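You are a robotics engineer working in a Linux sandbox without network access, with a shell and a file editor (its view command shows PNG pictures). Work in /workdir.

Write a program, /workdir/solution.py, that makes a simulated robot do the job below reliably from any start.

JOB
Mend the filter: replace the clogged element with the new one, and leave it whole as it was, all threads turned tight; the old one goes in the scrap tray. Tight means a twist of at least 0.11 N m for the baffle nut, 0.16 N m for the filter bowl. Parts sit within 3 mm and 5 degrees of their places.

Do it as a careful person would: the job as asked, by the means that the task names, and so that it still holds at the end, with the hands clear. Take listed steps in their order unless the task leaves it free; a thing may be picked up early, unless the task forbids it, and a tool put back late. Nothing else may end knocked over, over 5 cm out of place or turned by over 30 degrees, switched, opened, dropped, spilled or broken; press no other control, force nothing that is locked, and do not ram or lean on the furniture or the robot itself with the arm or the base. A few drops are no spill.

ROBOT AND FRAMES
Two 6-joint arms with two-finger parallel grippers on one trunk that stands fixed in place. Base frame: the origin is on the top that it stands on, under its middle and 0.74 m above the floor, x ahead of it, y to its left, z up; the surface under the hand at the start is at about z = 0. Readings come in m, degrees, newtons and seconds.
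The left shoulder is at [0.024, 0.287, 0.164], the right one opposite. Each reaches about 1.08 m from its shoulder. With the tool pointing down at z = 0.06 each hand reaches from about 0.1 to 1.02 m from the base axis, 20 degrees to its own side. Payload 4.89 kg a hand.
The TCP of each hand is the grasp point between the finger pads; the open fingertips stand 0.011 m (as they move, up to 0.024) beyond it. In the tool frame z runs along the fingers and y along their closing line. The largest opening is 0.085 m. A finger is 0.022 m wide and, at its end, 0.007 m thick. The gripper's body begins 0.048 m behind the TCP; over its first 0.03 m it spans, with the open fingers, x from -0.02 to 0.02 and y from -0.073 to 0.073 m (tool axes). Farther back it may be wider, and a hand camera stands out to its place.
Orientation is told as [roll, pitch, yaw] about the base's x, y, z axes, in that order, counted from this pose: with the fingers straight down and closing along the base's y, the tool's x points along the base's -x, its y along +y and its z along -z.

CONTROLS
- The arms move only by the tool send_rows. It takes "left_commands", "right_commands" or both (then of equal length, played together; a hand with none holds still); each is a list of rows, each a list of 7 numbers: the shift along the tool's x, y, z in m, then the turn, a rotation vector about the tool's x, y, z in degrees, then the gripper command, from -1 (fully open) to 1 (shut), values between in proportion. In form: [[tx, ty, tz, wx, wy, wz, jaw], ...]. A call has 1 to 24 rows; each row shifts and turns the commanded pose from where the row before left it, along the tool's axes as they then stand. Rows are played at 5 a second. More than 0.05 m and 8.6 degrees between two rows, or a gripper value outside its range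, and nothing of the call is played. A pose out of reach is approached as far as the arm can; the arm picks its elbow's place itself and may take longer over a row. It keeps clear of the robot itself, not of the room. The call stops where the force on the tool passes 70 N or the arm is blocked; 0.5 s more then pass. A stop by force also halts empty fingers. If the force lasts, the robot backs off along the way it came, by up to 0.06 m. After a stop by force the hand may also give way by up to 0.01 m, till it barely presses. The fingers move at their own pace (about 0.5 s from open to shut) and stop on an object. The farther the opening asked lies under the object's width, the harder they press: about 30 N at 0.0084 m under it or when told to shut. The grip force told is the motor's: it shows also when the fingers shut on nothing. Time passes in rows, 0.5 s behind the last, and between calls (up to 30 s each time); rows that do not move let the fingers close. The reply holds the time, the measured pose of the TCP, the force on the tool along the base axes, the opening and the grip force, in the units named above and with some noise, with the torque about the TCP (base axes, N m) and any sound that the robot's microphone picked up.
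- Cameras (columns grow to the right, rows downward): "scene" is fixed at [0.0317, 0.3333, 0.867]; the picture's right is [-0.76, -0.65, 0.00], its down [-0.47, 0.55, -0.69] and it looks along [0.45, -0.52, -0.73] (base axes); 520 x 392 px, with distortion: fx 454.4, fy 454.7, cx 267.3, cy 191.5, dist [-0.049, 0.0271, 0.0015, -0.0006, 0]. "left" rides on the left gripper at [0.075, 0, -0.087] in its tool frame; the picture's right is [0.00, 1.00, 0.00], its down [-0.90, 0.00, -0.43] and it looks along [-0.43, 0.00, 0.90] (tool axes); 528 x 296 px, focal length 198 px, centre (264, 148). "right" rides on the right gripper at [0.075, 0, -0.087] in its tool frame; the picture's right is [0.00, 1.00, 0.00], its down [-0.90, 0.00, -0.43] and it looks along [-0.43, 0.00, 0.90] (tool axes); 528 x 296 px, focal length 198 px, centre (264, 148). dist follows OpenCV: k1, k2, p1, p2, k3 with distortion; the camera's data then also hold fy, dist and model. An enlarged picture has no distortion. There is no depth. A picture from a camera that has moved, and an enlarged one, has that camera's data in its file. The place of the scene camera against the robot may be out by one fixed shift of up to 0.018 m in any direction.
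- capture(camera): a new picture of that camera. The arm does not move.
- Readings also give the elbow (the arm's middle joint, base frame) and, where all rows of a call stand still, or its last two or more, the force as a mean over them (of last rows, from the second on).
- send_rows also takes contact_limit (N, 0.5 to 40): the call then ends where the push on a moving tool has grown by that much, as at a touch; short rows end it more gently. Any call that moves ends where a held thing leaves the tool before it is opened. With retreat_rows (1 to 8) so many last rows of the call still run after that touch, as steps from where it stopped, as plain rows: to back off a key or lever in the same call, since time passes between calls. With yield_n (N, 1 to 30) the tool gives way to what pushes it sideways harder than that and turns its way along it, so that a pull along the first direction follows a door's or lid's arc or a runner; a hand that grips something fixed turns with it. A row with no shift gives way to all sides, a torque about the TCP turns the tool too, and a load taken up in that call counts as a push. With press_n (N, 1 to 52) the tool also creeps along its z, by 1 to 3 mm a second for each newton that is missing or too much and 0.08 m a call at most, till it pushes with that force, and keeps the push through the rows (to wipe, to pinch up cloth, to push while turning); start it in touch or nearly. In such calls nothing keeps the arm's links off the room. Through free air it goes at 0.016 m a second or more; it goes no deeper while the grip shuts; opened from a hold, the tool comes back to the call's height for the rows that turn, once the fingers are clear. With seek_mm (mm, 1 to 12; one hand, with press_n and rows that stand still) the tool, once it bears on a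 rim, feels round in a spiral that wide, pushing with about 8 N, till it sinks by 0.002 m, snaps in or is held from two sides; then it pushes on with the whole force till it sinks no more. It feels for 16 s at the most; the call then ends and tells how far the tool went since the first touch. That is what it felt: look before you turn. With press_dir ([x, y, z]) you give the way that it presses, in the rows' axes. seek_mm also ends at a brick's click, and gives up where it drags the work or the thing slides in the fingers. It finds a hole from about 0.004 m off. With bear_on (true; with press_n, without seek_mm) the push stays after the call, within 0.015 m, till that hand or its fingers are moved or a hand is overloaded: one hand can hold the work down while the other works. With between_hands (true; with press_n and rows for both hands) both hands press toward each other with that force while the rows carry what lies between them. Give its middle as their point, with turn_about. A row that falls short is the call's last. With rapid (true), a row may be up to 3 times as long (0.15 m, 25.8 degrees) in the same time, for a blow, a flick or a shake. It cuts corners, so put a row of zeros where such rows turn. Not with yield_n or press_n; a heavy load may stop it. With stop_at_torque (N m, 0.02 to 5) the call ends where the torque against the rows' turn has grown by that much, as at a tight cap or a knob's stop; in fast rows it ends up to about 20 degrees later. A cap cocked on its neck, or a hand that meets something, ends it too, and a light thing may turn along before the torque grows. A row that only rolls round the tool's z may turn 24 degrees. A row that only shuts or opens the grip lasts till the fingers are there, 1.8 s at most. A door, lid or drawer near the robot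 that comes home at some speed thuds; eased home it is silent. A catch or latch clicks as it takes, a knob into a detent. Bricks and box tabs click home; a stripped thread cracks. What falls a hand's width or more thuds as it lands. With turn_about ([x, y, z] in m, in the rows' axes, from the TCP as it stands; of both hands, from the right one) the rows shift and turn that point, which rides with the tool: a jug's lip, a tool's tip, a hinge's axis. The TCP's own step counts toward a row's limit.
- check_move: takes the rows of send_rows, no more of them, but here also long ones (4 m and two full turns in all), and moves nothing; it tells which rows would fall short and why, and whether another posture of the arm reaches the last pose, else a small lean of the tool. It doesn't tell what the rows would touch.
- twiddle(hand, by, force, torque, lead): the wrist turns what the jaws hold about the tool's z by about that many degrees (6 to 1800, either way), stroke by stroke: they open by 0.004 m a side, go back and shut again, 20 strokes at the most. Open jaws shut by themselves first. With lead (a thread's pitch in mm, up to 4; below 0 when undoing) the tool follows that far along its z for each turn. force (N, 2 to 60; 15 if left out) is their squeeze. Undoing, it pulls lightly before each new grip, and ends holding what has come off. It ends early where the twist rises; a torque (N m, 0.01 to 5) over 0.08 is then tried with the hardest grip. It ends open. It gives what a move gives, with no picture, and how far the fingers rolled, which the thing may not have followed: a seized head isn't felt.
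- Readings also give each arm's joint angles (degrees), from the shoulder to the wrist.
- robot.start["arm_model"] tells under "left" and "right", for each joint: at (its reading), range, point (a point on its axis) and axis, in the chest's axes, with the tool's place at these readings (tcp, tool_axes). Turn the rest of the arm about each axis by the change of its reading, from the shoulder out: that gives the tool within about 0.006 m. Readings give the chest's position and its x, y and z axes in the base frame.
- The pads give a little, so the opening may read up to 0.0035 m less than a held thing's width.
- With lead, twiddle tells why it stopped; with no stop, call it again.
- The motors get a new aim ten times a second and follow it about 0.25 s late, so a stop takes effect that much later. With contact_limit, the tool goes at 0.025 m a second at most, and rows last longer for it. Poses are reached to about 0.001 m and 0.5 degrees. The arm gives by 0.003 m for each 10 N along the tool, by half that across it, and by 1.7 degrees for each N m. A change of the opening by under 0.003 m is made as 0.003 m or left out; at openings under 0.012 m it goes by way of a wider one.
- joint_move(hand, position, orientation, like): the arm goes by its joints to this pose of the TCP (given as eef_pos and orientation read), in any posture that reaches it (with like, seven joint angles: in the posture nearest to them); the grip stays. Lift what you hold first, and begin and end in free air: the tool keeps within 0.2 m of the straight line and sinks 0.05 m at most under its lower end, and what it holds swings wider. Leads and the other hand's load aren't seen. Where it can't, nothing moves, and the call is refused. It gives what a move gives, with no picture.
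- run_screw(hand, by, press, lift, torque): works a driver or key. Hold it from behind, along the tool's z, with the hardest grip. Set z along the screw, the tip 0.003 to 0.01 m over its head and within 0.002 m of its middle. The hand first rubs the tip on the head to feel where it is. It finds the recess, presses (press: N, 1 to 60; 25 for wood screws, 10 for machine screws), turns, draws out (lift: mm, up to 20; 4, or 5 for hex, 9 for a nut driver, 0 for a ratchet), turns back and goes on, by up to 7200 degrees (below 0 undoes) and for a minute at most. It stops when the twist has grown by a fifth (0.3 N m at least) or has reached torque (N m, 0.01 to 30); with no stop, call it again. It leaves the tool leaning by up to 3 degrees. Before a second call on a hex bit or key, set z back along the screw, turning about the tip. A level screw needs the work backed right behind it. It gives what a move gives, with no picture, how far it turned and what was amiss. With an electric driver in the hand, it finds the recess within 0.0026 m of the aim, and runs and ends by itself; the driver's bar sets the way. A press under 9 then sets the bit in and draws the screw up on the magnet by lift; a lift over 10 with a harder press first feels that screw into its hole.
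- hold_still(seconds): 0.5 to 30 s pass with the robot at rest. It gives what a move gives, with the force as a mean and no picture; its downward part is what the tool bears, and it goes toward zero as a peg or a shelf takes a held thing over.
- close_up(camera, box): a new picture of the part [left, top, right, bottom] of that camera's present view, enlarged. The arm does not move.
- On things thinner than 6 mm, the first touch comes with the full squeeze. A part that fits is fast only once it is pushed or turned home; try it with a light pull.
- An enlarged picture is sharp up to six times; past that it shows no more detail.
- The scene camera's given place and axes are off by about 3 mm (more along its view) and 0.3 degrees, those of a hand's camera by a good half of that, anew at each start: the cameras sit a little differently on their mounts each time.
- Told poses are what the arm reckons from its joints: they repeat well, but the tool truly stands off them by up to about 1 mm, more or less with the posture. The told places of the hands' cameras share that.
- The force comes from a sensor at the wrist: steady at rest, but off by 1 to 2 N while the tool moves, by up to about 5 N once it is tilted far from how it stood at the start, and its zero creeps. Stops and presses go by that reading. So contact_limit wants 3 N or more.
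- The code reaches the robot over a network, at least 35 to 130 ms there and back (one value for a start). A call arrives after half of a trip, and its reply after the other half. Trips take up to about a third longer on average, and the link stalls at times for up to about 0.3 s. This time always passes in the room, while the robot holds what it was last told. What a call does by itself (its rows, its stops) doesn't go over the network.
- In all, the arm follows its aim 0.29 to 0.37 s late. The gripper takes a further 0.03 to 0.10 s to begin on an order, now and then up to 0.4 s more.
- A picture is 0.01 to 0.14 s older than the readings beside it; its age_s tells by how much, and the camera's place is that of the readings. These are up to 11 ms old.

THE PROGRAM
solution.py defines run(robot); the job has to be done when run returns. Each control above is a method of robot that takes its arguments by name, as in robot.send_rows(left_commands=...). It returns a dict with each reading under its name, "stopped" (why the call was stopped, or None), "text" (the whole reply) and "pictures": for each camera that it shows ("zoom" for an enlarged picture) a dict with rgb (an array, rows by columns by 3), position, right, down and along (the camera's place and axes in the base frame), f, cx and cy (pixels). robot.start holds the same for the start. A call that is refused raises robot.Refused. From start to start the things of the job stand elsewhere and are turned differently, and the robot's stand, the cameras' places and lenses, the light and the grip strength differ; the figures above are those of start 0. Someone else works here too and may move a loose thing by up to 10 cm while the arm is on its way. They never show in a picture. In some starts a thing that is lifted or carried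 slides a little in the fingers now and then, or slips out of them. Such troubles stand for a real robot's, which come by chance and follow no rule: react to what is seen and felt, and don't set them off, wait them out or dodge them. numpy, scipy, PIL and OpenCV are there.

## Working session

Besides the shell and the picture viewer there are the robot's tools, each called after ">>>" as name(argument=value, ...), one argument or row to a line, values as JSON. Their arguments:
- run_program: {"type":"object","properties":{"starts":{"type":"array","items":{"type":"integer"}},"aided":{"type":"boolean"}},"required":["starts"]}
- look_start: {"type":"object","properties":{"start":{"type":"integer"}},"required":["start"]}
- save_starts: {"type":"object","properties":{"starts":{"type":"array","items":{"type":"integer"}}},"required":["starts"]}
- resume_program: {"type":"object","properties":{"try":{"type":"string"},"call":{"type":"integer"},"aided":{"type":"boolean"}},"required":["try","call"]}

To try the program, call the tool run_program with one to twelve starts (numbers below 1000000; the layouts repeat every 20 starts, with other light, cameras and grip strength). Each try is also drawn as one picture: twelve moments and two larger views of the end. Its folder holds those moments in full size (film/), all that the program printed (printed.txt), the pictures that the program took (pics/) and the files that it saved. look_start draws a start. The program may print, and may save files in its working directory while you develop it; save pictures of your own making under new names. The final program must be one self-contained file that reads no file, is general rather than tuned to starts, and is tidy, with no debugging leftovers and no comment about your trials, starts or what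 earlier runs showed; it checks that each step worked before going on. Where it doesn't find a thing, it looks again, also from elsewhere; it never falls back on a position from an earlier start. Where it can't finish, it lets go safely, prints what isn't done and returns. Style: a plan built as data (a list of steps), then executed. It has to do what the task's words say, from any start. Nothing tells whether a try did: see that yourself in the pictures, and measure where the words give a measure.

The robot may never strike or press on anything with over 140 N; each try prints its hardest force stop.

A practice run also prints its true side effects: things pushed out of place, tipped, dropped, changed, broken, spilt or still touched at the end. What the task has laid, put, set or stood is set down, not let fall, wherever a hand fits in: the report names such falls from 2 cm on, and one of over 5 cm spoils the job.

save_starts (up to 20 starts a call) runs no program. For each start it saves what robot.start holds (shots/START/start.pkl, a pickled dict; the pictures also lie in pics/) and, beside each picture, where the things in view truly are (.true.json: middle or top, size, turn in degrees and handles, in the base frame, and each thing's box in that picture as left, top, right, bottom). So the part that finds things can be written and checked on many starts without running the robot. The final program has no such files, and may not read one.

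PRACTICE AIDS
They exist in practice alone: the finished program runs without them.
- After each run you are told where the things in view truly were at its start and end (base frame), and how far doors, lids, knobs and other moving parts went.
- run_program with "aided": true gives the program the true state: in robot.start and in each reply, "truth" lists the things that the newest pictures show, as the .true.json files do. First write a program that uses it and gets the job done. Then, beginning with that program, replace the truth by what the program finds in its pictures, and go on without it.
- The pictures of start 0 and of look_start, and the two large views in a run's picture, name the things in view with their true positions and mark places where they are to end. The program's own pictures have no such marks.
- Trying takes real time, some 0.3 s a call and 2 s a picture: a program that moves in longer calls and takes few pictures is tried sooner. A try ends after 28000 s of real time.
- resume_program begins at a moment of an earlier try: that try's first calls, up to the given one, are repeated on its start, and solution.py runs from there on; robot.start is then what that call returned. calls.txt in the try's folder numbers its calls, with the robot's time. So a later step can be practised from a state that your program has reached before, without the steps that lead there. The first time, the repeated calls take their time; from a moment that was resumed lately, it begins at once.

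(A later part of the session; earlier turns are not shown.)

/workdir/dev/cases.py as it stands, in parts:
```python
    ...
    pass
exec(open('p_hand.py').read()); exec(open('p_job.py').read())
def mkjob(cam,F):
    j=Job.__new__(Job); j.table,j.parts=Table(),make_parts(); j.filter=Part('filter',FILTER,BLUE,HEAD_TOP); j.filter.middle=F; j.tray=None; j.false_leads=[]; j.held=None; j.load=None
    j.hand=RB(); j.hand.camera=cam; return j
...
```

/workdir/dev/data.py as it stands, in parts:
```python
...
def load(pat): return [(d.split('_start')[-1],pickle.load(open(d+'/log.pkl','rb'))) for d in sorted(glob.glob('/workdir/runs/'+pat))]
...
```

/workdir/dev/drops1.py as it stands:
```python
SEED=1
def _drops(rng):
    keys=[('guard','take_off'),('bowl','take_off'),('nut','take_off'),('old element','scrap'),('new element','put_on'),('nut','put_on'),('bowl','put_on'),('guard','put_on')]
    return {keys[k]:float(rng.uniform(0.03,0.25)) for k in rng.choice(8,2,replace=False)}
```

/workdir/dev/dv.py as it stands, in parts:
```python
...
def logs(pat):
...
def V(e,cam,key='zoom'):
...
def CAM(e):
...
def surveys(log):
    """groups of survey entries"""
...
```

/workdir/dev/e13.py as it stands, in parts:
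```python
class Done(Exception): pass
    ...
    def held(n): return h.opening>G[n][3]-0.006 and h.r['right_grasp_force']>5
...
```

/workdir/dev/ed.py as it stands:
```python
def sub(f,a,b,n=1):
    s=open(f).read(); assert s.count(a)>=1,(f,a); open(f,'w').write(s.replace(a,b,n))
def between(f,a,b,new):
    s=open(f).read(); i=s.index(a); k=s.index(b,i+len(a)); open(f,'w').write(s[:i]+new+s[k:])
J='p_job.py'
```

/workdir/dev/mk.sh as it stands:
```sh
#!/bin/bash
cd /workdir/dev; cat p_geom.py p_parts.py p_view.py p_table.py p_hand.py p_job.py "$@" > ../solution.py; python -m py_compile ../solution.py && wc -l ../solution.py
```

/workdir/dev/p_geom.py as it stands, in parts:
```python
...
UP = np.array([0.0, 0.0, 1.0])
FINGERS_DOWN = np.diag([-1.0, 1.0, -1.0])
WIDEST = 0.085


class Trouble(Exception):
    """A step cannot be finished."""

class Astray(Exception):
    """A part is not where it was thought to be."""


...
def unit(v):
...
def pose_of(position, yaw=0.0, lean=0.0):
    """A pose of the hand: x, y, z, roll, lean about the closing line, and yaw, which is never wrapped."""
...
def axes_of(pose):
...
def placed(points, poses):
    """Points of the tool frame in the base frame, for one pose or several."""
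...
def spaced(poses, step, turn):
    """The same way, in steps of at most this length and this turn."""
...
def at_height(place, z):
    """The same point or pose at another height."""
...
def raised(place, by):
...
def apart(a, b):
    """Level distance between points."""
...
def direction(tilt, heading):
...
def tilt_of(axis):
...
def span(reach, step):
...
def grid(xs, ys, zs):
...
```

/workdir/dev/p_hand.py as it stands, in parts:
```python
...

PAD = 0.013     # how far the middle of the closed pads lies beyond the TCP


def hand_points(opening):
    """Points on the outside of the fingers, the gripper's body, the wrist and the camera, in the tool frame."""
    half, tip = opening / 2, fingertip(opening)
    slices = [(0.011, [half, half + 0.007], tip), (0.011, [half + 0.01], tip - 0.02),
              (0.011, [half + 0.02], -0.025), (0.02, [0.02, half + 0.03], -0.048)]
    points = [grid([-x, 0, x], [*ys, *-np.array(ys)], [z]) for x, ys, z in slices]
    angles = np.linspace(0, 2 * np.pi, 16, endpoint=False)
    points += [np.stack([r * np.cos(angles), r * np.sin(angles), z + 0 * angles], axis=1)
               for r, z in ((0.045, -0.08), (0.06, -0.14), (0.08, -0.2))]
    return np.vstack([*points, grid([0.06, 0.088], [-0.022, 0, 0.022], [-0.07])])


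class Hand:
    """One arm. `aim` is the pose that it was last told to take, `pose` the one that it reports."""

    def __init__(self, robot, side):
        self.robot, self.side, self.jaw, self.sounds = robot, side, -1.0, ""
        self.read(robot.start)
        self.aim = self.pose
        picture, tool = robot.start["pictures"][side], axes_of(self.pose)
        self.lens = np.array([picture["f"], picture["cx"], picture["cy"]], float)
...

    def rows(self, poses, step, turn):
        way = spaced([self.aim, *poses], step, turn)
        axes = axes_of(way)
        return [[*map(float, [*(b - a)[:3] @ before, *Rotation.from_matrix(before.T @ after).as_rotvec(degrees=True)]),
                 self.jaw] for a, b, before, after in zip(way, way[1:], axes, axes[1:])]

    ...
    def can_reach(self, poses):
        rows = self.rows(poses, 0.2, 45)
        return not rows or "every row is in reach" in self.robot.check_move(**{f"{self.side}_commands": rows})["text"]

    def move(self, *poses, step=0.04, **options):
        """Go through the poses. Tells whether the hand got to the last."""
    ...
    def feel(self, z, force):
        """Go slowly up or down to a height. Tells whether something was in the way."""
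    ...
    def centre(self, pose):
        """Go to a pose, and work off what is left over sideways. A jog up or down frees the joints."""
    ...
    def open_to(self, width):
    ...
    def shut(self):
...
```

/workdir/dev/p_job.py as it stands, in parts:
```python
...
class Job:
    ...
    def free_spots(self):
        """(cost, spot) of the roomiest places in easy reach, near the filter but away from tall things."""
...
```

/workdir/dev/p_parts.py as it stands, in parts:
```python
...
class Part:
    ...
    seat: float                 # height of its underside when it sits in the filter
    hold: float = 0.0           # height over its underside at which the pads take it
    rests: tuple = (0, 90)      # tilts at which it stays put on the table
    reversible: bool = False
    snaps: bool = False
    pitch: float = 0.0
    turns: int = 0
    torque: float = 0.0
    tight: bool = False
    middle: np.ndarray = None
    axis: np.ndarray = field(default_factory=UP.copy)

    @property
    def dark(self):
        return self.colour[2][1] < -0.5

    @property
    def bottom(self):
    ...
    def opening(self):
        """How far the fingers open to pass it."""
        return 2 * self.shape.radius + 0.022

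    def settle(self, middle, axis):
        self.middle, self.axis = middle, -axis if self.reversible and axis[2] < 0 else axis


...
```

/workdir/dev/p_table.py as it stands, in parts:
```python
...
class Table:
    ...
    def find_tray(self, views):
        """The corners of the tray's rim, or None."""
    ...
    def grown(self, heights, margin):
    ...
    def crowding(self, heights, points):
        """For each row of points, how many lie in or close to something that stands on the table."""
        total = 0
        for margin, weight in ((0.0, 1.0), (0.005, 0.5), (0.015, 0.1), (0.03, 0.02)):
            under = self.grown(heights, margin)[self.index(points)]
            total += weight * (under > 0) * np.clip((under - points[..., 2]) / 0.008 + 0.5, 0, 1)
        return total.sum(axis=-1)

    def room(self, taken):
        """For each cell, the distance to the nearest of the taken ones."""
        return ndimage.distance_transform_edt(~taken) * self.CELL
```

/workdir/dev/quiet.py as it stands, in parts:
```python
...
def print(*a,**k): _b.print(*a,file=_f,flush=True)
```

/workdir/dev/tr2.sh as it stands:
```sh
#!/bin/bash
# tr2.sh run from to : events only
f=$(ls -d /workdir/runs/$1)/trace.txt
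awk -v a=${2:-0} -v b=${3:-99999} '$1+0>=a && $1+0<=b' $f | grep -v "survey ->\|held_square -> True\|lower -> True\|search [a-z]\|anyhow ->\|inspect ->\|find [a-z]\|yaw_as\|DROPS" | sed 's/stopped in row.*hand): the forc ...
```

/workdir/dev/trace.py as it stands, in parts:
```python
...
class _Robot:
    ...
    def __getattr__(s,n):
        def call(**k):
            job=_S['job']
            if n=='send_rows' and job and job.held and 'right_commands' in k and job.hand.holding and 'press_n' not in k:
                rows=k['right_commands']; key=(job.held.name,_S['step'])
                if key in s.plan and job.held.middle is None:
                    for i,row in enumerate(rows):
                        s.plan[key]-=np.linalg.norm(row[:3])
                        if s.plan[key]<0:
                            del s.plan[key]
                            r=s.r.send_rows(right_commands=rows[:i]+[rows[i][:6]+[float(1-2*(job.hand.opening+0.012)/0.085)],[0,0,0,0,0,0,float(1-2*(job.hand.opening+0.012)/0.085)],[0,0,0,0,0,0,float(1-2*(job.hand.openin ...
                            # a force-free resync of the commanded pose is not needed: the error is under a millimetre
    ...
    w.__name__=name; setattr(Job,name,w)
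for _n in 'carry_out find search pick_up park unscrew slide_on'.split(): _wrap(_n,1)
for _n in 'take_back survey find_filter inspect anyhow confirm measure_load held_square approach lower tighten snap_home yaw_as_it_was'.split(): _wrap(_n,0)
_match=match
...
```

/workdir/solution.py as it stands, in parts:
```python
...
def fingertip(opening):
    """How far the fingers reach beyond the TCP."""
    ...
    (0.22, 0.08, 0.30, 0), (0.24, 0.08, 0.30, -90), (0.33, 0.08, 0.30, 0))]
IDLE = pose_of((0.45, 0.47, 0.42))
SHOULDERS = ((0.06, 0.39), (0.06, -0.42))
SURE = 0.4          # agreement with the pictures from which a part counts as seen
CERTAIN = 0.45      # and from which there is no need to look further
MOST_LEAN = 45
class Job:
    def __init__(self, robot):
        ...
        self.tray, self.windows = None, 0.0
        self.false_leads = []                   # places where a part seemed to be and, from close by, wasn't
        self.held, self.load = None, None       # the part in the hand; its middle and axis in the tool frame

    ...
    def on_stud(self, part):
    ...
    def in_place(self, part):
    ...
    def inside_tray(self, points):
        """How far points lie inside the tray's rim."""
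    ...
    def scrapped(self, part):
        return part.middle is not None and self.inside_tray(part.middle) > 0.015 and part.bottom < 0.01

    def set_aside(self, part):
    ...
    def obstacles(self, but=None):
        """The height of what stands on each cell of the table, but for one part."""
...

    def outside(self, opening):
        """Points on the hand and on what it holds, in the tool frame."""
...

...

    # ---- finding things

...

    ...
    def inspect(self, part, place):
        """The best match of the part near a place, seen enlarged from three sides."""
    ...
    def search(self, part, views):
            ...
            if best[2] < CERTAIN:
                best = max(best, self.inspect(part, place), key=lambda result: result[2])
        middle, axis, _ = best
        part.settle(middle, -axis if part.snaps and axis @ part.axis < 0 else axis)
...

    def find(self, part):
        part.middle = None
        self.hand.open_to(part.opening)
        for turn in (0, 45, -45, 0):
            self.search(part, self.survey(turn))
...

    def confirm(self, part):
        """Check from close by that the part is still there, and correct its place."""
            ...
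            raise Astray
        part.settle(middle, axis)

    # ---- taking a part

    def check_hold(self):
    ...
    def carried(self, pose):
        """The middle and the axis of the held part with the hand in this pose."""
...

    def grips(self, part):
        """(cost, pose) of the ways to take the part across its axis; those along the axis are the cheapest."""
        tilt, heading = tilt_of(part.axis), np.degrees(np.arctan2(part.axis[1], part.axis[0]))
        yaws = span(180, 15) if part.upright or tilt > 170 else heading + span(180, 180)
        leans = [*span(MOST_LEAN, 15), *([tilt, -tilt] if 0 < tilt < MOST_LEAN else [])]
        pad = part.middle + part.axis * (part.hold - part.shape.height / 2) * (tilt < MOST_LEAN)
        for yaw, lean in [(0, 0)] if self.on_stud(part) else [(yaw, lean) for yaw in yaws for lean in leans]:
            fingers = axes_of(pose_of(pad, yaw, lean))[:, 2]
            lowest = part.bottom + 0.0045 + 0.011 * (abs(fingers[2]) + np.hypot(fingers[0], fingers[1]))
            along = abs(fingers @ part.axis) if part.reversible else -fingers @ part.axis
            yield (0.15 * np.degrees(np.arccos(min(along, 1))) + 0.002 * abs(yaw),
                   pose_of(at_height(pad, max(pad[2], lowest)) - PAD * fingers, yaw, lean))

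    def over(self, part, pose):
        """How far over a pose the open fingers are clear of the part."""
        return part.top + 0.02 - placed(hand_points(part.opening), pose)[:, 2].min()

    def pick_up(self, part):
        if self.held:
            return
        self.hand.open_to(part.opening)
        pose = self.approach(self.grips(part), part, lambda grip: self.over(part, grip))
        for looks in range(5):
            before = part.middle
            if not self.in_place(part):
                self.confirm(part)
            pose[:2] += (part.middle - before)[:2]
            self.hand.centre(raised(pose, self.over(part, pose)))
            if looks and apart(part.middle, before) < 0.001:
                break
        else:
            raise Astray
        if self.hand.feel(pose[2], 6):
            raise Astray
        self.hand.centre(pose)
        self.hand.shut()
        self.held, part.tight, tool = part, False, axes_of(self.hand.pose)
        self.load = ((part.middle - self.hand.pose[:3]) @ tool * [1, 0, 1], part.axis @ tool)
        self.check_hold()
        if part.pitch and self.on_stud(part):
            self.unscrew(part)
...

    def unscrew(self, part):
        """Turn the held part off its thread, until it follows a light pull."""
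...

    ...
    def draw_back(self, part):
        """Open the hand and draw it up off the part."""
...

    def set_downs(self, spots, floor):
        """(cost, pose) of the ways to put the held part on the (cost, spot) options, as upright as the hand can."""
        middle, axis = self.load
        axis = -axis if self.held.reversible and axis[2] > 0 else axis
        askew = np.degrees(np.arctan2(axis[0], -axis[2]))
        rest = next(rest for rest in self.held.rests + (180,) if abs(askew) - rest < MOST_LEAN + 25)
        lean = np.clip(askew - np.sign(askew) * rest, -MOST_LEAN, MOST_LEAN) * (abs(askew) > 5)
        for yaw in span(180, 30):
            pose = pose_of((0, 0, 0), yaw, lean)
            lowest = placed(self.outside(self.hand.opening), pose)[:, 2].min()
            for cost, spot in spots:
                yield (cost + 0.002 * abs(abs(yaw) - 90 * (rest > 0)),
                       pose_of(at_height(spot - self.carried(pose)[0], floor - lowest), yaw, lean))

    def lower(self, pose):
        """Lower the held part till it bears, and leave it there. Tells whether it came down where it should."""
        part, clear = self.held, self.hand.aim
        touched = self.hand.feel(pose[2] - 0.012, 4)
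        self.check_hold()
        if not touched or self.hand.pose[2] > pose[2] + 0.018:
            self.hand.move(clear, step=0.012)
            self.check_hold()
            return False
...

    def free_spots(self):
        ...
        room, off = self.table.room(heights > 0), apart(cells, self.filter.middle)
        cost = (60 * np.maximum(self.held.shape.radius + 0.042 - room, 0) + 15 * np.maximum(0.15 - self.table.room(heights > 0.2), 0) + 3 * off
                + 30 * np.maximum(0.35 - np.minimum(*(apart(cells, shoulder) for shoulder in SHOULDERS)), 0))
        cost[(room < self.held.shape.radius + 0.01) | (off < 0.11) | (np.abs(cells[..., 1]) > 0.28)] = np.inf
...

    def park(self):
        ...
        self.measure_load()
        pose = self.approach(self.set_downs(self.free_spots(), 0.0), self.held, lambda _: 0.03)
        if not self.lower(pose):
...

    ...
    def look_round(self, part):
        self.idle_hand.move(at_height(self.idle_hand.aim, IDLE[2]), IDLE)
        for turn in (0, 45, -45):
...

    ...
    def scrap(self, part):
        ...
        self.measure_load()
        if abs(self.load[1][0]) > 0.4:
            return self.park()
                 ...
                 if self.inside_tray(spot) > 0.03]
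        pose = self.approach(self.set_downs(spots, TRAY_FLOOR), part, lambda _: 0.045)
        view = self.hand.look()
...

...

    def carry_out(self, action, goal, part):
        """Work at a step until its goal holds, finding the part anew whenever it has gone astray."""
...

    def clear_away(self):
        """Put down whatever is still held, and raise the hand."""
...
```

View /tmp/a.png

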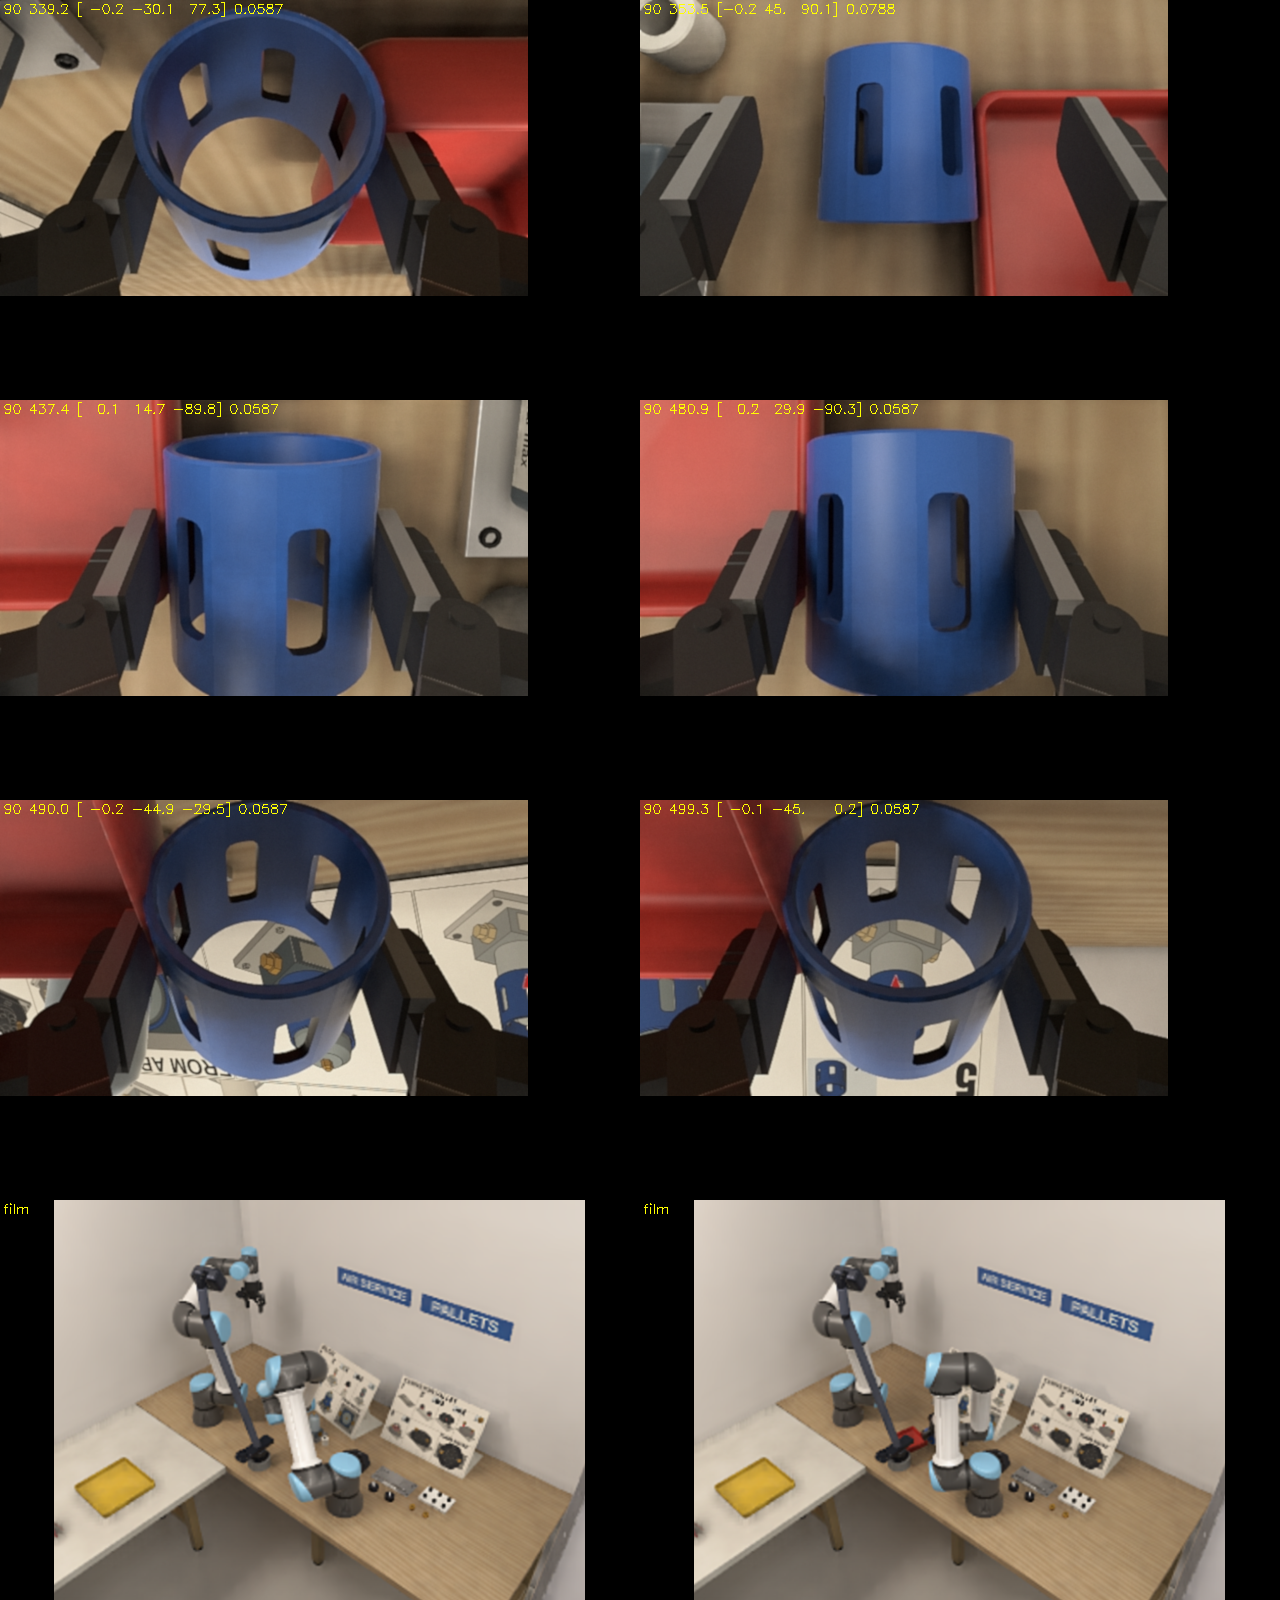

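```bash
cd /workdir/dev; cat > x.py <<'E'
from dv import *
import collections
d=collections.defaultdict(list)
for s,log in logs('02[68]_*'):
    for e in log:
        if e['tag']=='measure_load' and not (s=='90' and e['held']=='guard'): d[e['held']].append(e['opening'])
for k,v in d.items(): print(k,len(v),np.percentile(v,[0,5,50,95,100]))
st=pickle.load(open('/workdir/shots/0/start.pkl','rb')); m=st['arm_model']['right']
print(m.keys() if isinstance(m,dict) else type(m))
tcp=np.array(m['tcp']); ax=np.array(m['tool_axes'])
for j in m['joints']: print(np.array(j['point'])-tcp,j['axis'],j['range'],np.array(j['point'])+[0,0,.164])
E
python x.py; grep -h "INJECT" ../runs/028_*/trace.txt | cut -c1-90 | sed 's/  */ /g' | wc -l; ./tr2.sh 028_start86 539 620 | head
```

```text
guard 69 [0.056  0.0562 0.0568 0.057  0.057 ]
bowl 80 [0.0472 0.0472 0.0486 0.049  0.049 ]
nut 91 [0.0231 0.0231 0.024  0.0326 0.0337]
old element 22 [0.0299 0.0299 0.03   0.0301 0.0301]
new element 47 [0.0287 0.0288 0.0293 0.03   0.0301]
dict_keys(['at', 'range', 'point', 'axis', 'slides', 'tcp', 'tool_axes'])
21
 539.4 INJECT ('old element', 'scrap') [0.2303, 0.1183, 0.1105] 0.0
 539.4 approach RAISES Astray 
 590.3 search -> [0.2317 0.1191 0.021] err [0.7 0.1 -1.] tilt 0/0 q 0.15
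 590.3 carry_out put_on fitted new element
 590.3 pick_up new element
 597.9 approach -> [0.2041 -0.0416 0.0398 0. 0. -45.] 
 599.0 confirm -> [0.2046 -0.0414 0.0178] err [0.6 0.6 -0.2] tilt 0/0 q 0.78
 603.1 confirm -> [0.2044 -0.0414 0.0178] err [0.4 0.6 -0.2] tilt 0/0 q 0.79
 616.3 measure_load -> True [0.2 0.1 21.9] [-0. 0. -1.] err [0.3 0.4 -0.1] tilt 0/0 q 0.65Traceback (most recent call last):
  File "/workdir/dev/x.py", line 11, in <module>
    for j in m['joints']: print(np.array(j['point'])-tcp,j['axis'],j['range'],np.array(j['point'])+[0,0,.164])
             ~^^^^^^^^^^
KeyError: 'joints'
```

```bash
cd /workdir/dev; cat > x.py <<'E'
from dv import *
st=pickle.load(open('/workdir/shots/0/start.pkl','rb')); m=st['arm_model']['right']
tcp=np.array(m['tcp'])
for p,a,r in zip(m['point'],m['axis'],m['range']): print(np.array(p)-tcp,np.array(a),r,np.array(p)+[0,0,.164])
for s in range(20):
    st=pickle.load(open(f'/workdir/shots/{s}/start.pkl','rb')); print(s,st['left_eef_pos'],np.array(st['arm_model']['left']['point'][0]).round(2),end='; ')
E
python x.py; cp ../runs/028_start88/film.png /tmp/a.png
```

```text
[-0.448  -0.0455 -0.244 ] [0. 0. 1.] [-170.0, 170.0] [ 0.06  -0.42   0.164]
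[-0.4206  0.0897 -0.244 ] [0.1987 0.9801 0.    ] [-95.0, 112.0] [ 0.0874 -0.2848  0.164 ]
[-0.4206  0.0897 -0.244 ] [0. 0. 0.] [0.0, 0.0] [ 0.0874 -0.2848  0.164 ]
[-0.502  -0.0274  0.1773] [0.1987 0.9801 0.    ] [2.0, 164.0] [ 0.006  -0.4019  0.5853]
[-0.1231 -0.1042  0.2421] [-0.1987 -0.9801  0.    ] [-66.0, 273.0] [ 0.3849 -0.4787  0.6501]
[-0.0979  0.0202  0.2421] [-0.9801  0.1987  0.0003] [-170.0, 170.0] [ 0.4101 -0.3543  0.6501]
[0.0001 0.0002 0.1421] [-0.0006 -0.0016 -1.    ] [-175.0, 175.0] [ 0.5081 -0.3743  0.5501]
0 [0.5404, 0.1489, 0.3185] [0.06 0.42 0.  ]; 1 [0.5572, 0.064, 0.3381] [0.06 0.42 0.  ]; 2 [0.6294, 0.2857, 0.301] [0.06 0.42 0.  ]; 3 [0.488, 0.2764, 0.4013] [0.06 0.42 0.  ]; 4 [0.4574, 0.1274, 0.4043] [0.06 0.42 0.  ]; 5 [0.5318, 0.1791, 0.359] [0.06 0.42 0.  ]; 6 [0.5434, 0.2688, 0.3416] [0.06 0.42 0.  ]; 7 [0.5257, 0.1963, 0.3399] [0.06 0.42 0.  ]; 8 [0.6242, 0.1894, 0.3046] [0.06 0.42 0.  ]; 9 [0.5224, 0.2044, 0.379] [0.06 0.42 0.  ]; 10 [0.5355, 0.1677, 0.3294] [0.06 0.42 0.  ]; 11 [0.5112, 0.2308, 0.3419] [0.06 0.42 0.  ]; 12 [0.5233, 0.2022, 0.402] [0.06 0.42 0.  ]; 13 [0.5763, 0.1588, 0.3035] [0.06 0.42 0.  ]; 14 [0.5102, 0.2337, 0.4099] [0.06 0.42 0.  ]; 15 [0.3886, -0.0047, 0.3681] [0.06 0.42 0.  ]; 16 [0.4592, 0.1209, 0.3936] [0.06 0.42 0.  ]; 17 [0.4739, -0.0329, 0.4099] [0.06 0.42 0.  ]; 18 [0.5562, 0.2078, 0.3336] [0.06 0.42 0.  ]; 19 [0.5391, 0.3413, 0.3524] [0.06 0.42 0.  ]; 
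```

View /tmp/a.png

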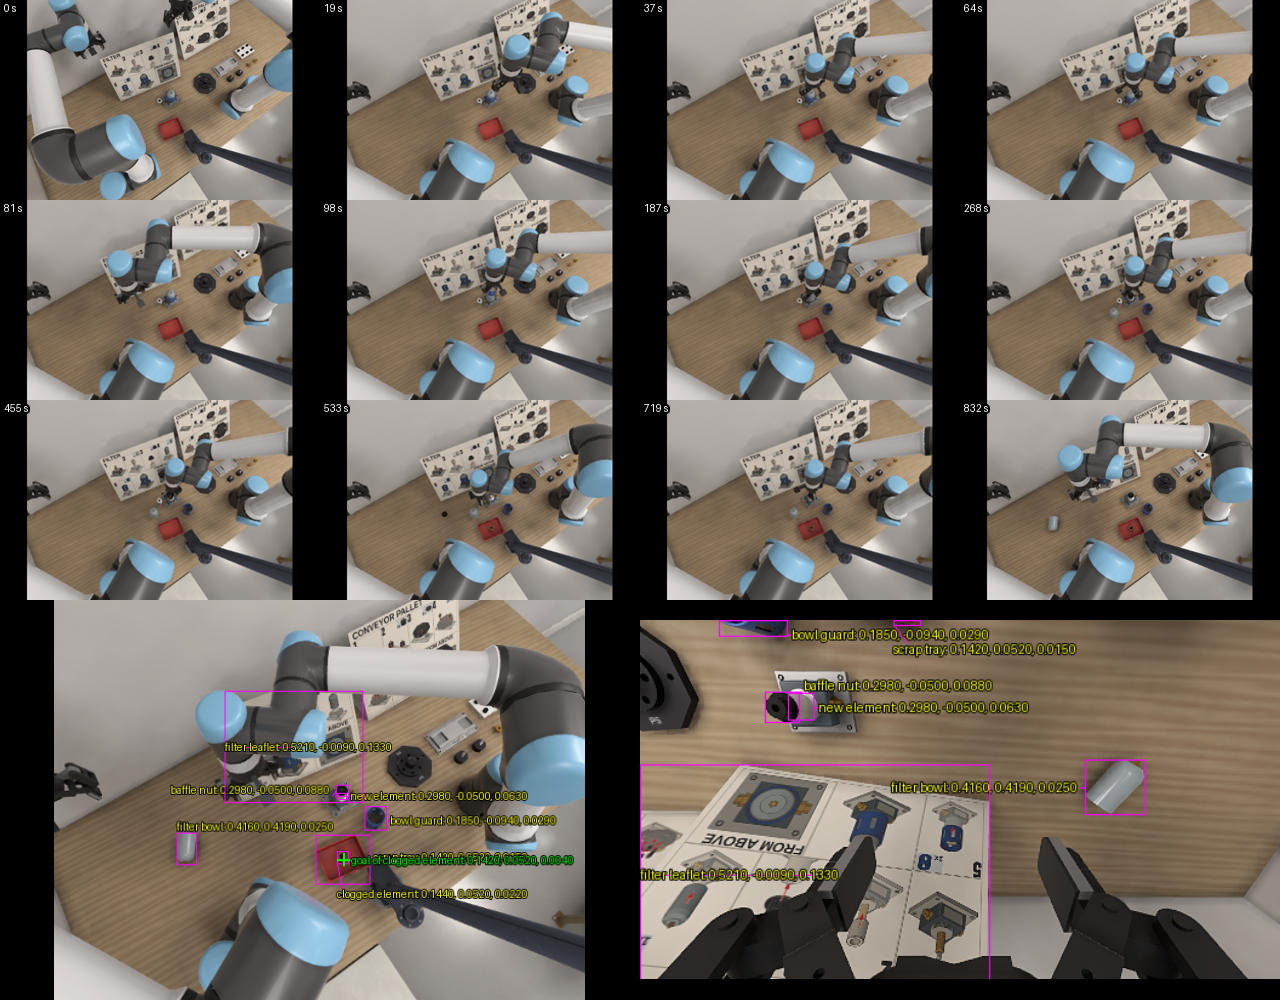

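```bash
cd /workdir/dev; mkdir -p bak; cp p_*.py bak/; cat > x.py <<'E'
from ed import *
H='p_hand.py'
between(H,'PAD = 0.013','class Hand:','''PAD = 0.013     # how far the middle of the closed pads lies beyond the TCP
SHOULDERS = {"left": np.array([0.06, 0.42, 0.0]), "right": np.array([0.06, -0.42, 0.0])}
BODY = np.vstack([
    grid([0.06, 0.088], [-0.022, 0, 0.022], [-0.07]),
    *([radius * direction(90, heading) - behind * UP for heading in range(0, 360, 20)]
      for radius, behind in ((0.045, 0.08), (0.06, 0.14), (0.07, 0.2), (0.07, 0.26), (0.07, 0.31)))])


def finger_points(opening):
    """Points on the outside of the fingers, in the tool frame."""
    half, tip = opening / 2, fingertip(opening)
    slices = [(0.011, [half - 0.004, half, half + 0.007], tip), (0.011, [half + 0.01], tip - 0.02),
              (0.011, [half + 0.02], -0.025), (0.02, [0.02, half + 0.03], -0.048)]
    return np.vstack([grid([-x, 0, x], [*ys, *-np.array(ys)], [z]) for x, ys, z in slices])


def alike(poses, pose):
    """How much each of the poses puts the fingers as the one does, from 0 to 1."""
    _, closing, along = np.abs(np.sum(axes_of(poses) * axes_of(pose), axis=1)).T
    return np.exp(-(apart(poses, pose) / 0.012) ** 2 - (1 - closing) / 0.06 - (1 - along) / 0.1)


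''')
sub(H,'''    def rows(self, poses''','''    def body(self, poses):
        """For each pose, points on the gripper's body and camera, and under the wrist where that hangs low."""
        fingers = axes_of(poses)[..., 2]
        wrist = poses[:, :3] - 0.242 * fingers
        across = np.cross(UP, wrist - SHOULDERS[self.side])
        joint = wrist + 0.1 * unit(np.cross(across, fingers))
        under = joint[:, None] + grid(span(0.12, 0.03), span(0.12, 0.03), [-0.06])
        under[under[..., 2] > 0.15] += UP
        return np.concatenate([placed(BODY, poses), under], axis=1)

    def rows(self, poses''')
sub(H,'''        rows = self.rows(poses, 0.2, 45)
''','''        rows = self.rows(poses, 0.5, 90)
''')
P='p_parts.py'
sub(P,'''    tight: bool = False
''','''    tight: bool = False         # turned or pushed home by the hand
    set_down: bool = False      # lowered onto the table or the tray by the hand
''')
sub(P,'return 2 * self.shape.radius + 0.022','return 2 * self.shape.radius + SLACK')
sub('p_geom.py','WIDEST = 0.085\n','WIDEST = 0.085\nSLACK = 0.014       # how much wider than a part the fingers open to pass it\n')
sub('p_geom.py','class Astray(','''class OutOfReach(Trouble):
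    """The hand cannot get to a place."""


class Astray(''')
T='p_table.py'
between(T,'        total = 0\n        for margin, weight','    def room','''        total = 0
        for margin, weight in ((0.0, 1.0), (0.005, 0.4), (0.015, 0.1), (0.03, 0.02)):
            under = self.grown(heights, margin)[self.index(points)]
            inside = (under > 0) * np.clip((under - points[..., 2]) / 0.008 + 0.5, 0, 1)
            total += weight * (inside.sum(axis=-1) + 10 * inside.max(axis=-1))
        return total

''')
sub(J,'''IDLE = pose_of((0.45, 0.47, 0.42))
SHOULDERS = ((0.06, 0.39), (0.06, -0.42))
''','''RESTS = {"left": pose_of((0.45, 0.47, 0.42)), "right": pose_of((0.45, -0.47, 0.42))}
''')
sub(J,'for shoulder in SHOULDERS)), 0))','for shoulder in SHOULDERS.values())), 0))')
sub(J,'''        self.false_leads = []                   # places where a part seemed to be and, from close by, wasn't
''','''        self.false_leads = []                   # in this step: places where the part was sought in vain,
        self.balks = []                         # places where it could not be taken,
        self.goes = []                          # and poses that the hand has gone to
''')
sub(J,'''        return part.middle is not None and self.inside_tray(part.middle) > 0.015 and part.bottom < 0.01
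''','''        return (part.middle is not None and self.inside_tray(part.middle) > 0.012 and part.bottom < 0.01
                and (part.set_down or len(self.balks) > 3))

    def fetched(self, part):
        return part.set_down
''')
between(J,'    def outside(self','    # ---- finding things','''    def fingers(self, opening):
        """Points on the fingers and on what they hold, in the tool frame."""
        load = [self.held.shape.surface(*self.load)[::11]] if self.held else []
        return np.vstack([finger_points(opening), *load])

    def crowding(self, heights, poses, openings):
        """For each pose, how hard the hand is pressed for room there."""
        fingers = np.array([placed(self.fingers(opening), pose) for pose, opening in zip(poses, openings)])
        return self.table.crowding(heights, fingers) + self.table.crowding(heights, self.hand.body(poses))

    def ways_to(self, goal):
        """Ways across with the hand upright, with the turn before or after the crossing; the better first.
        A load is kept as low as what is under it allows."""
        start, heights, fingers, ways = self.hand.aim, self.obstacles(self.held), self.fingers(self.hand.opening), []
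        for corner in (pose_of(start[:3], goal[5]), pose_of(goal[:3], start[5])):
            corners = [start, pose_of(start[:3], start[5]), corner, pose_of(goal[:3], goal[5]), goal]
            way = spaced(corners, 0.02 if self.held else 0.04, 8)
            way[:, 2] = min(start[2], goal[2]) if self.held else np.maximum(way[:, 2], 0.2)
            points = np.concatenate([placed(fingers, way), self.hand.body(way)], axis=1)
            under = np.minimum(self.table.grown(heights, 0.02)[self.table.index(points)], 0.14)
            need = way[:, 2] + np.maximum(np.max(under - points[..., 2], axis=1) + 0.018, 0)
            need[[0, -1]] = np.maximum(need[[0, -1]], [start[2], goal[2]])
            steps = np.abs(np.arange(len(way)) - np.arange(len(way))[:, None])
            way[:, 2] = np.max(need - 0.015 * np.maximum(steps - 1, 0), axis=1)
            ways.append((self.crowding(heights, way, [self.hand.opening] * len(way)).max() + way[:, 2].sum(), way))
        return [way for _, way in sorted(ways, key=lambda entry: entry[0])]

    def travel(self, goal, beyond=()):
        """Go to a pose if it, and the poses beyond it, can be reached. Tells whether they can."""
        for way in self.ways_to(goal):
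            if self.hand.can_reach([*way[::len(way) // 16 + 1], goal, *beyond]):
                for poses, step in ((way[:1], 0.012), (way[1:], 0.03), ([goal], 0.02)):
                    arrived = self.hand.move(*poses, step=step if self.held else 0.045)
                    self.check_hold()
                    if not arrived:
                        raise Astray
                return True
        return False

    def approach(self, options, part, gap):
        """Of the (cost, pose, opening) options, take one in reach that is cheap, has room and hasn't been
        tried before, and stop over it."""
        costs, poses, openings = map(np.array, zip(*options))
        costs += self.crowding(self.obstacles(part), poses, openings) + sum(20 * alike(poses, go) for go in self.goes)
        for index in np.argsort(costs)[:80]:
            pose = poses[index]
            if self.travel(raised(pose, gap(pose)), [pose]):
                self.goes.append(pose.copy())
                return pose, openings[index]
        raise OutOfReach(f"the hand can't get there with the {part.name}")

    def rest(self, hand):
        pose = RESTS[hand.side]
        hand.move(at_height(hand.aim, pose[2]), pose)

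''')
sub(J,'''                best = max(best, self.inspect(part, place), key=lambda result: result[2])
''','''                seen = self.inspect(part, place)
                self.false_leads += [place] * int(seen[2] < SURE)
                best = max(best, seen, key=lambda result: result[2])
''')
sub(J,'''and axis[2] < 0
                and abs(middle[2]''','''and axis[2] < -0.9
                and abs(middle[2]''')
between(J,'    def grips(self','    def unscrew(self','''    def grips(self, part):
        """(cost, pose, opening) of the ways to take the part. The nearer the fingers point along its axis, the
        cheaper. A lying part may also be taken off its middle, or by its ends."""
        tilt, heading = tilt_of(part.axis), np.degrees(np.arctan2(part.axis[1], part.axis[0]))
        height, lying = part.shape.height, MOST_LEAN < tilt < 180 - MOST_LEAN
        yaws = span(180, 15) if part.upright or tilt > 170 else heading + span(180, 180)
        leans = [*span(MOST_LEAN, 15), *([tilt, -tilt] if 0 < tilt < MOST_LEAN else [])]
        shifts = [0, -0.25 * height, 0.2 * height] if lying else [(part.hold - height / 2) * (tilt < 90)]
        ways = [(yaw, lean, shift, part.opening) for yaw in yaws for lean in leans for shift in shifts]
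        if lying and not part.pitch:
            ways += [(heading + turn, 0, 0, height + SLACK) for turn in (-90, 90)]
        for yaw, lean, shift, opening in [(0, 0, shifts[0], part.opening)] if self.on_stud(part) else ways:
            pad = part.middle + shift * part.axis
            fingers = axes_of(pose_of(pad, yaw, lean))[:, 2]
            lowest = part.bottom + 0.0045 + 0.011 * (abs(fingers[2]) + np.hypot(fingers[0], fingers[1]))
            along = abs(fingers @ part.axis) if part.reversible else -fingers @ part.axis
            cost = 0.15 * np.degrees(np.arccos(min(along, 1))) + 0.002 * abs(yaw) + 200 * abs(shift) * lying
            yield cost, pose_of(at_height(pad, max(pad[2], lowest)) - PAD * fingers, yaw, lean), opening

    def over(self, part, pose):
        """How far over a pose the open fingers are clear of the part."""
        return part.top + 0.02 - placed(finger_points(part.opening), pose)[:, 2].min()

    def nudge(self, part):
        """Push the part a little way into the open with the shut fingers."""
        surface, heights, options = part.shape.surface(part.middle, part.axis), self.obstacles(part), []
        for heading in span(150, 30):
            way = direction(90, heading)
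            ahead = self.table.crowding(heights, surface[::23] + 0.025 * way)
            for z in np.linspace(part.bottom + 0.006, part.top - 0.008, 4):
                back = np.max((part.middle - surface[surface[:, 2] > z - 0.003]) @ way)
                tip = at_height(part.middle - (back + 0.015) * way, z)
                options.append((0.3 * ahead + 50 * z, pose_of(raised(tip, fingertip(0)), heading), 0.0))
        pose, _ = self.approach(options, part, lambda pose: self.over(part, pose) + 0.01)
        self.hand.shut()
        above = self.hand.aim
        if not self.hand.feel(pose[2], 6):
            self.hand.move(pose + [*0.03 * direction(90, pose[5]), 0, 0, 0], step=0.002, contact_limit=8)
        self.hand.move(at_height(pose, self.hand.aim[2]), above, step=0.01)

    def close_on(self, part):
        """Go down round the part and shut the fingers. Tells whether they hold it, and it alone."""
        pose, opening = self.approach(self.grips(part), part, lambda grip: self.over(part, grip))
        self.hand.open_to(opening)
        for looks in range(5):
            before = part.middle
            if not self.in_place(part):
                self.confirm(part)
            pose[:2] += (part.middle - before)[:2]
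            self.hand.centre(raised(pose, self.over(part, pose)))
            if looks and apart(part.middle, before) < 0.001:
                break
        else:
            return False
        if self.hand.feel(pose[2], 6):
            return False
        self.hand.centre(pose)
        self.hand.shut()
        return self.hand.holding and self.hand.opening < opening - SLACK + 0.001

    def pick_up(self, part):
        """Take the part and lift it free. If that fails twice where it lies, shift it."""
        if self.held:
            return
        balked = sum(apart(place, part.middle) < 0.01 for place in self.balks)
        self.balks.append(part.middle)
        if balked % 3 == 2 and not self.on_stud(part):
            self.nudge(part)
            raise Astray
        if not self.close_on(part):
            self.draw_back(part)
            raise Astray
        self.held, part.tight, part.set_down, tool = part, False, False, axes_of(self.hand.pose)
        self.load = ((part.middle - self.hand.pose[:3]) @ tool * [1, 0, 1], part.axis @ tool)
        if part.pitch and self.on_stud(part):
            self.unscrew(part)
        elif self.hand.feel(self.hand.aim[2] + 0.015, 35 if part.snaps else 15):
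            self.check_hold()
            self.draw_back(part)
            raise Astray
        part.middle, self.balks = None, []

''')
sub(J,'''        self.hand.open_to(part.opening)
        self.hand.move(raised(self.hand.aim, max''','''        self.hand.open_to(max(part.opening, self.hand.opening + SLACK * self.hand.holding))
        self.hand.move(raised(self.hand.aim, max''')
between(J,'    def set_downs(self','    def lower(self','''    def set_downs(self, spots, floor):
        """(cost, pose, opening) of the ways to put the held part on the (cost, spot) options, as upright as the
        hand can. Where that isn't upright, there has to be room for the leaning grip that comes next."""
        middle, axis = self.load
        axis = -axis if self.held.reversible and axis[2] > 0 else axis
        askew = np.degrees(np.arctan2(axis[0], -axis[2])) * (abs(axis[1]) < 0.7)
        rest = next(rest for rest in self.held.rests + (180,) if abs(askew) - rest < MOST_LEAN + 25)
        lean = np.clip(askew - np.sign(askew) * rest, -MOST_LEAN, MOST_LEAN) * (abs(askew) > 5)
        costs, poses, regrips = [], [], []
        for yaw in span(180, 30):
            pose = pose_of((0, 0, 0), yaw, lean)
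            lowest = placed(self.fingers(self.hand.opening), pose)[:, 2].min()
            x, y, _ = axes_of(pose) @ axis
            for cost, spot in spots:
                costs.append(cost + 0.002 * abs(yaw))
                poses.append(pose_of(at_height(spot - self.carried(pose)[0], floor - lowest), yaw, lean))
                regrips.append(pose_of(at_height(spot, 0.03), np.degrees(np.arctan2(y, x)), MOST_LEAN))
        if rest > 0 or abs(axis[1]) > 0.7:
            costs += 0.5 * self.table.crowding(self.obstacles(self.held), self.hand.body(np.array(regrips)))
        return [(cost, pose, self.hand.opening + SLACK) for cost, pose in zip(costs, poses)]

''')
sub(J,'''        part.settle(middle, axis)
        self.draw_back(part)
''','''        part.settle(middle, axis)
        part.set_down = True
        self.draw_back(part)
''')
sub(J,'> 0.2), 0) + 3 * off\n','> 0.2), 0) + 1.5 * (off + apart(cells, self.hand.aim))\n')
sub(J,'pose = self.approach(self.set_downs(self.free','pose, _ = self.approach(self.set_downs(self.free')
sub(J,'pose = self.approach(self.set_downs(spots','pose, _ = self.approach(self.set_downs(spots')
sub(J,'if abs(self.load[1][0]) > 0.4:','if abs(self.load[1][2]) < 0.9:')
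sub(J,'self.idle_hand.move(at_height(self.idle_hand.aim, IDLE[2]), IDLE)','self.rest(self.idle_hand)')
between(J,'    def carry_out(self','    def clear_away','''    def change_hands(self):
        self.rest(self.hand)
        self.hand, self.idle_hand = self.idle_hand, self.hand

    def fetch(self, part):
        """Have the left hand bring back a part that lies beyond the right one's reach."""
        self.change_hands()
        part.middle, part.set_down = None, False
        self.carry_out(Job.take_off, Job.fetched, part)
        self.change_hands()

    def carry_out(self, action, goal, part):
        """Work at a step until its goal holds, finding the part anew whenever it has gone astray."""
        self.false_leads, self.balks, self.goes = [], [], []
        for _ in range(24):
            try:
                if part.middle is None and not self.held and self.filter.middle is not None:
                    self.find(part)
                if not self.held and goal(self, part):
                    return
                action(self, part)
            except Astray:
                part.middle = None
            except OutOfReach:
                if self.held or self.hand.side == "left":
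                    raise
                self.fetch(part)
        raise Trouble(f"it keeps going wrong with the {part.name}")

''')
sub('trace.py',"'carry_out find search pick_up","'fetch nudge carry_out find search pick_up")
sub('trace.py',"'take_back survey","'close_on take_back survey")
sub('trace.py',"if n=='send_rows' and job and job.held and 'right_commands' in k and","if n=='send_rows' and job and job.held and 'right_commands' in k and 'contact_limit' not in k and")
E
python x.py; sed -i 's/j.false_leads=\[\];/j.false_leads=[]; j.goes=[]; j.balks=[];/' cases.py; ./mk.sh trace.py drops1.py; python -m pyflakes ../solution.py 2>/dev/null | head; grep -n "hand_points\|outside\|IDLE" ../solution.py
```

```text
1371 ../solution.py
526:    """Points on the outside of the fingers, in the tool frame."""
```

```bash
cd /workdir/dev; cat > x.py <<'E'
from ed import *
sub(J,'''        if rest > 0 or abs(axis[1]) > 0.7:
            costs += 0.5 * self.table.crowding(self.obstacles(self.held), self.hand.body(np.array(regrips)))
''','''        if rest > 0 or abs(axis[1]) > 0.7:
            costs = costs + 0.5 * self.table.crowding(self.obstacles(self.held), self.hand.body(np.array(regrips)))
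''')
E
python x.py; cat > t5.py <<'E'
# offline smoke test of the planner with a fake robot
from cases import *
class FH(Hand):
    def __init__(s): s.side='right'; s.aim=s.pose=pose_of((0.3,0,0.3)); s.opening=0.06; s.jaw=-1; s.squeeze=0; s.n=0
    def can_reach(s,poses): assert len(s.rows(poses,0.5,90))<=24; return True
    def move(s,*poses,step=0.04,**k):
        r=s.rows(poses,step,8); s.n+=len(r); s.aim=s.pose=poses[-1]; s.path+=list(poses); return True
    def shut(s): pass
    def feel(s,z,f): return False
for r,t,name,tn in (('86',690,'new element','new element'),('90',1112,'nut','baffle nut'),('92',610,'old element','clogged element'),('93',407,'bowl','filter bowl'),('84',336,'bowl','filter bowl'),('90',172,'guard','bowl guard'),('80',85,'guard','')):
  for s,log in logs('028_start'+r):
    e=next(e for e in log if e['t']>=t-1); j=mkjob(CAM(e),e['F']); tb=pickle.load(open(f'/workdir/runs/028_start{r}/table.pkl','rb'))
    j.table.heights=tb['h']; g=[g for g in surveys(log) if g[0]['t']<t][-1]; j.tray=j.table.find_tray([V(x,CAM(e)) for x in g]); j.hand=FH(); j.hand.path=[]
    for n,(m,a) in e['parts'].items(): j.parts[n].middle,j.parts[n].axis=m,a
    p=j.parts[name]
    if p.middle is None: continue
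    print(r,name,p.middle,p.axis)
    for k in range(3):
        t0=time.time(); pose,op=j.approach(j.grips(p),p,lambda g:j.over(p,g)); print('   grip',pose,round(op,3),f'{time.time()-t0:.2f}s')
    j.nudge(p); print('   nudge',j.goes[-1])
    pose=j.goes[0]; j.hand.aim=j.hand.pose=pose; tool=axes_of(pose); j.held=p; j.load=((p.middle-pose[:3])@tool,p.axis@tool); j.hand.jaw=1; j.hand.squeeze=30; j.hand.opening=0.04; p.middle=None; j.hand.path=[]
    print('   park',j.approach(j.set_downs(j.free_spots(),0.0),p,lambda _:0.03)[0],np.array(j.hand.path)[:,2].round(3))
E
python t5.py
```

```text
86 new element [0.2867 0.0638 0.0129] [-0.0143 -0.9999  0.0045]
   grip [ 0.2867  0.0638  0.0263  0.      0.     -0.8215] 0.05 0.04s
   grip [ 0.2868  0.073   0.027   0.     45.     89.1785] 0.044 0.04s
   grip [  0.2865   0.0501   0.0285   0.      30.     -90.8215] 0.044 0.05s
   nudge [ 0.2867  0.0306  0.0278  0.      0.     90.    ]
   park [  0.215   -0.01     0.0284   0.      -0.     150.    ] [0.085 0.085 0.081 0.076 0.076 0.075 0.071 0.056 0.05  0.051 0.051 0.051 0.051 0.051 0.051 0.051 0.051 0.051 0.051 0.046 0.046 0.046 0.046 0.046 0.058 0.058 0.058]
90 nut [ 0.3818 -0.0566  0.0067] [ 0.  0. -1.]
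   grip [  0.3794  -0.0542   0.0297   0.     -15.     -45.    ] 0.048 0.06s
   grip [  0.3762  -0.0598   0.03     0.     -30.      30.    ] 0.048 0.06s
   grip [  0.3794  -0.0477   0.0284   0.      45.     105.    ] 0.048 0.06s
   nudge [  0.3659  -0.029    0.0292   0.       0.     -60.    ]
   park [ 0.4108  0.2591  0.0274  0.     45.     30.    ] [0.179 0.179 0.179 0.164 0.149 0.134 0.119 0.104 0.089 0.081 0.081 0.081 0.081 0.081 0.081 0.081 0.081 0.071 0.056 0.051 0.051 0.051 0.051 0.051 0.051 0.051 0.051 0.051 0.052 0.052 0.052 0.051 0.051
 0.057 0.057 0.057]
92 old element [0.3033 0.0839 0.0155] [0.9464 0.3229 0.0042]
   grip [  0.3033   0.0839   0.0289   0.       0.     -71.1628] 0.05 0.04s
   grip [   0.2971    0.0818    0.0312    0.       30.     -161.1628] 0.044 0.04s
   grip [  0.3033   0.0839   0.0289   0.       0.     -71.1628] 0.05 0.04s
   nudge [   0.3222    0.1167    0.0358    0.        0.     -120.    ]
   park [0.375  0.265  0.0284 0.     0.     0.    ] [0.076 0.076 0.076 0.076 0.076 0.076 0.076 0.076 0.072 0.071 0.056 0.046 0.046 0.046 0.046 0.046 0.046 0.046 0.058 0.058 0.058]
93 bowl [ 0.3319 -0.1352  0.0244] [0.0604 0.9981 0.0075]
   grip [  0.3319  -0.1352   0.0374   0.       0.     -93.4648] 0.063 0.04s
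   grip [  0.3306  -0.1574   0.0373   0.       0.     -93.4648] 0.063 0.03s
   grip [  0.3328  -0.1208   0.0371   0.      15.     -93.4648] 0.063 0.03s
   nudge [ 0.2969 -0.1352  0.0651  0.      0.      0.    ]
   park [   0.13      0.0751    0.0375    0.       -0.4307 -120.    ] [0.128 0.143 0.145 0.152 0.152 0.152 0.151 0.144 0.137 0.122 0.114 0.114 0.114 0.113 0.098 0.083 0.068 0.056 0.056 0.068 0.068 0.068]
84 bowl [0.1135 0.022  0.0243] [ 0.9937  0.1118 -0.0062]
   grip [ 0.12    0.0228  0.0355  0.     30.      6.4197] 0.063 0.04s
   grip [   0.0979    0.0203    0.0357    0.      -30.     -173.5803] 0.063 0.04s
   grip [   0.1135    0.022     0.0373    0.        0.     -173.5803] 0.063 0.03s
   nudge [  0.1135   0.0634   0.0296   0.       0.     -90.    ]
   park [  0.18     0.0542   0.0585   0.     -45.     -90.    ] [0.193 0.193 0.178 0.168 0.153 0.138 0.123 0.108 0.093 0.078 0.074 0.074 0.074 0.074 0.074 0.074 0.074 0.074 0.074 0.074 0.074 0.074 0.077 0.079 0.08  0.08  0.08  0.088 0.088 0.088]
90 guard [0.1981 0.001  0.0273] [-0.2264 -0.974   0.0041]
   grip [  0.1981   0.001    0.0403   0.       0.     -13.088 ] 0.072 0.03sTraceback (most recent call last):
  File "/workdir/dev/t5.py", line 19, in <module>
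    t0=time.time(); pose,op=j.approach(j.grips(p),p,lambda g:j.over(p,g)); print('   grip',pose,round(op,3),f'{time.time()-t0:.2f}s')
                            ~~~~~~~~~~^^^^^^^^^^^^^^^^^^^^^^^^^^^^^^^^^^^
  File "<string>", line 119, in approach
  File "<string>", line 105, in travel
  File "/workdir/dev/t5.py", line 7, in move
    r=s.rows(poses,step,8); s.n+=len(r); s.aim=s.pose=poses[-1]; s.path+=list(poses); return True
                                                      ~~~~~^^^^
IndexError: tuple index out of range
```

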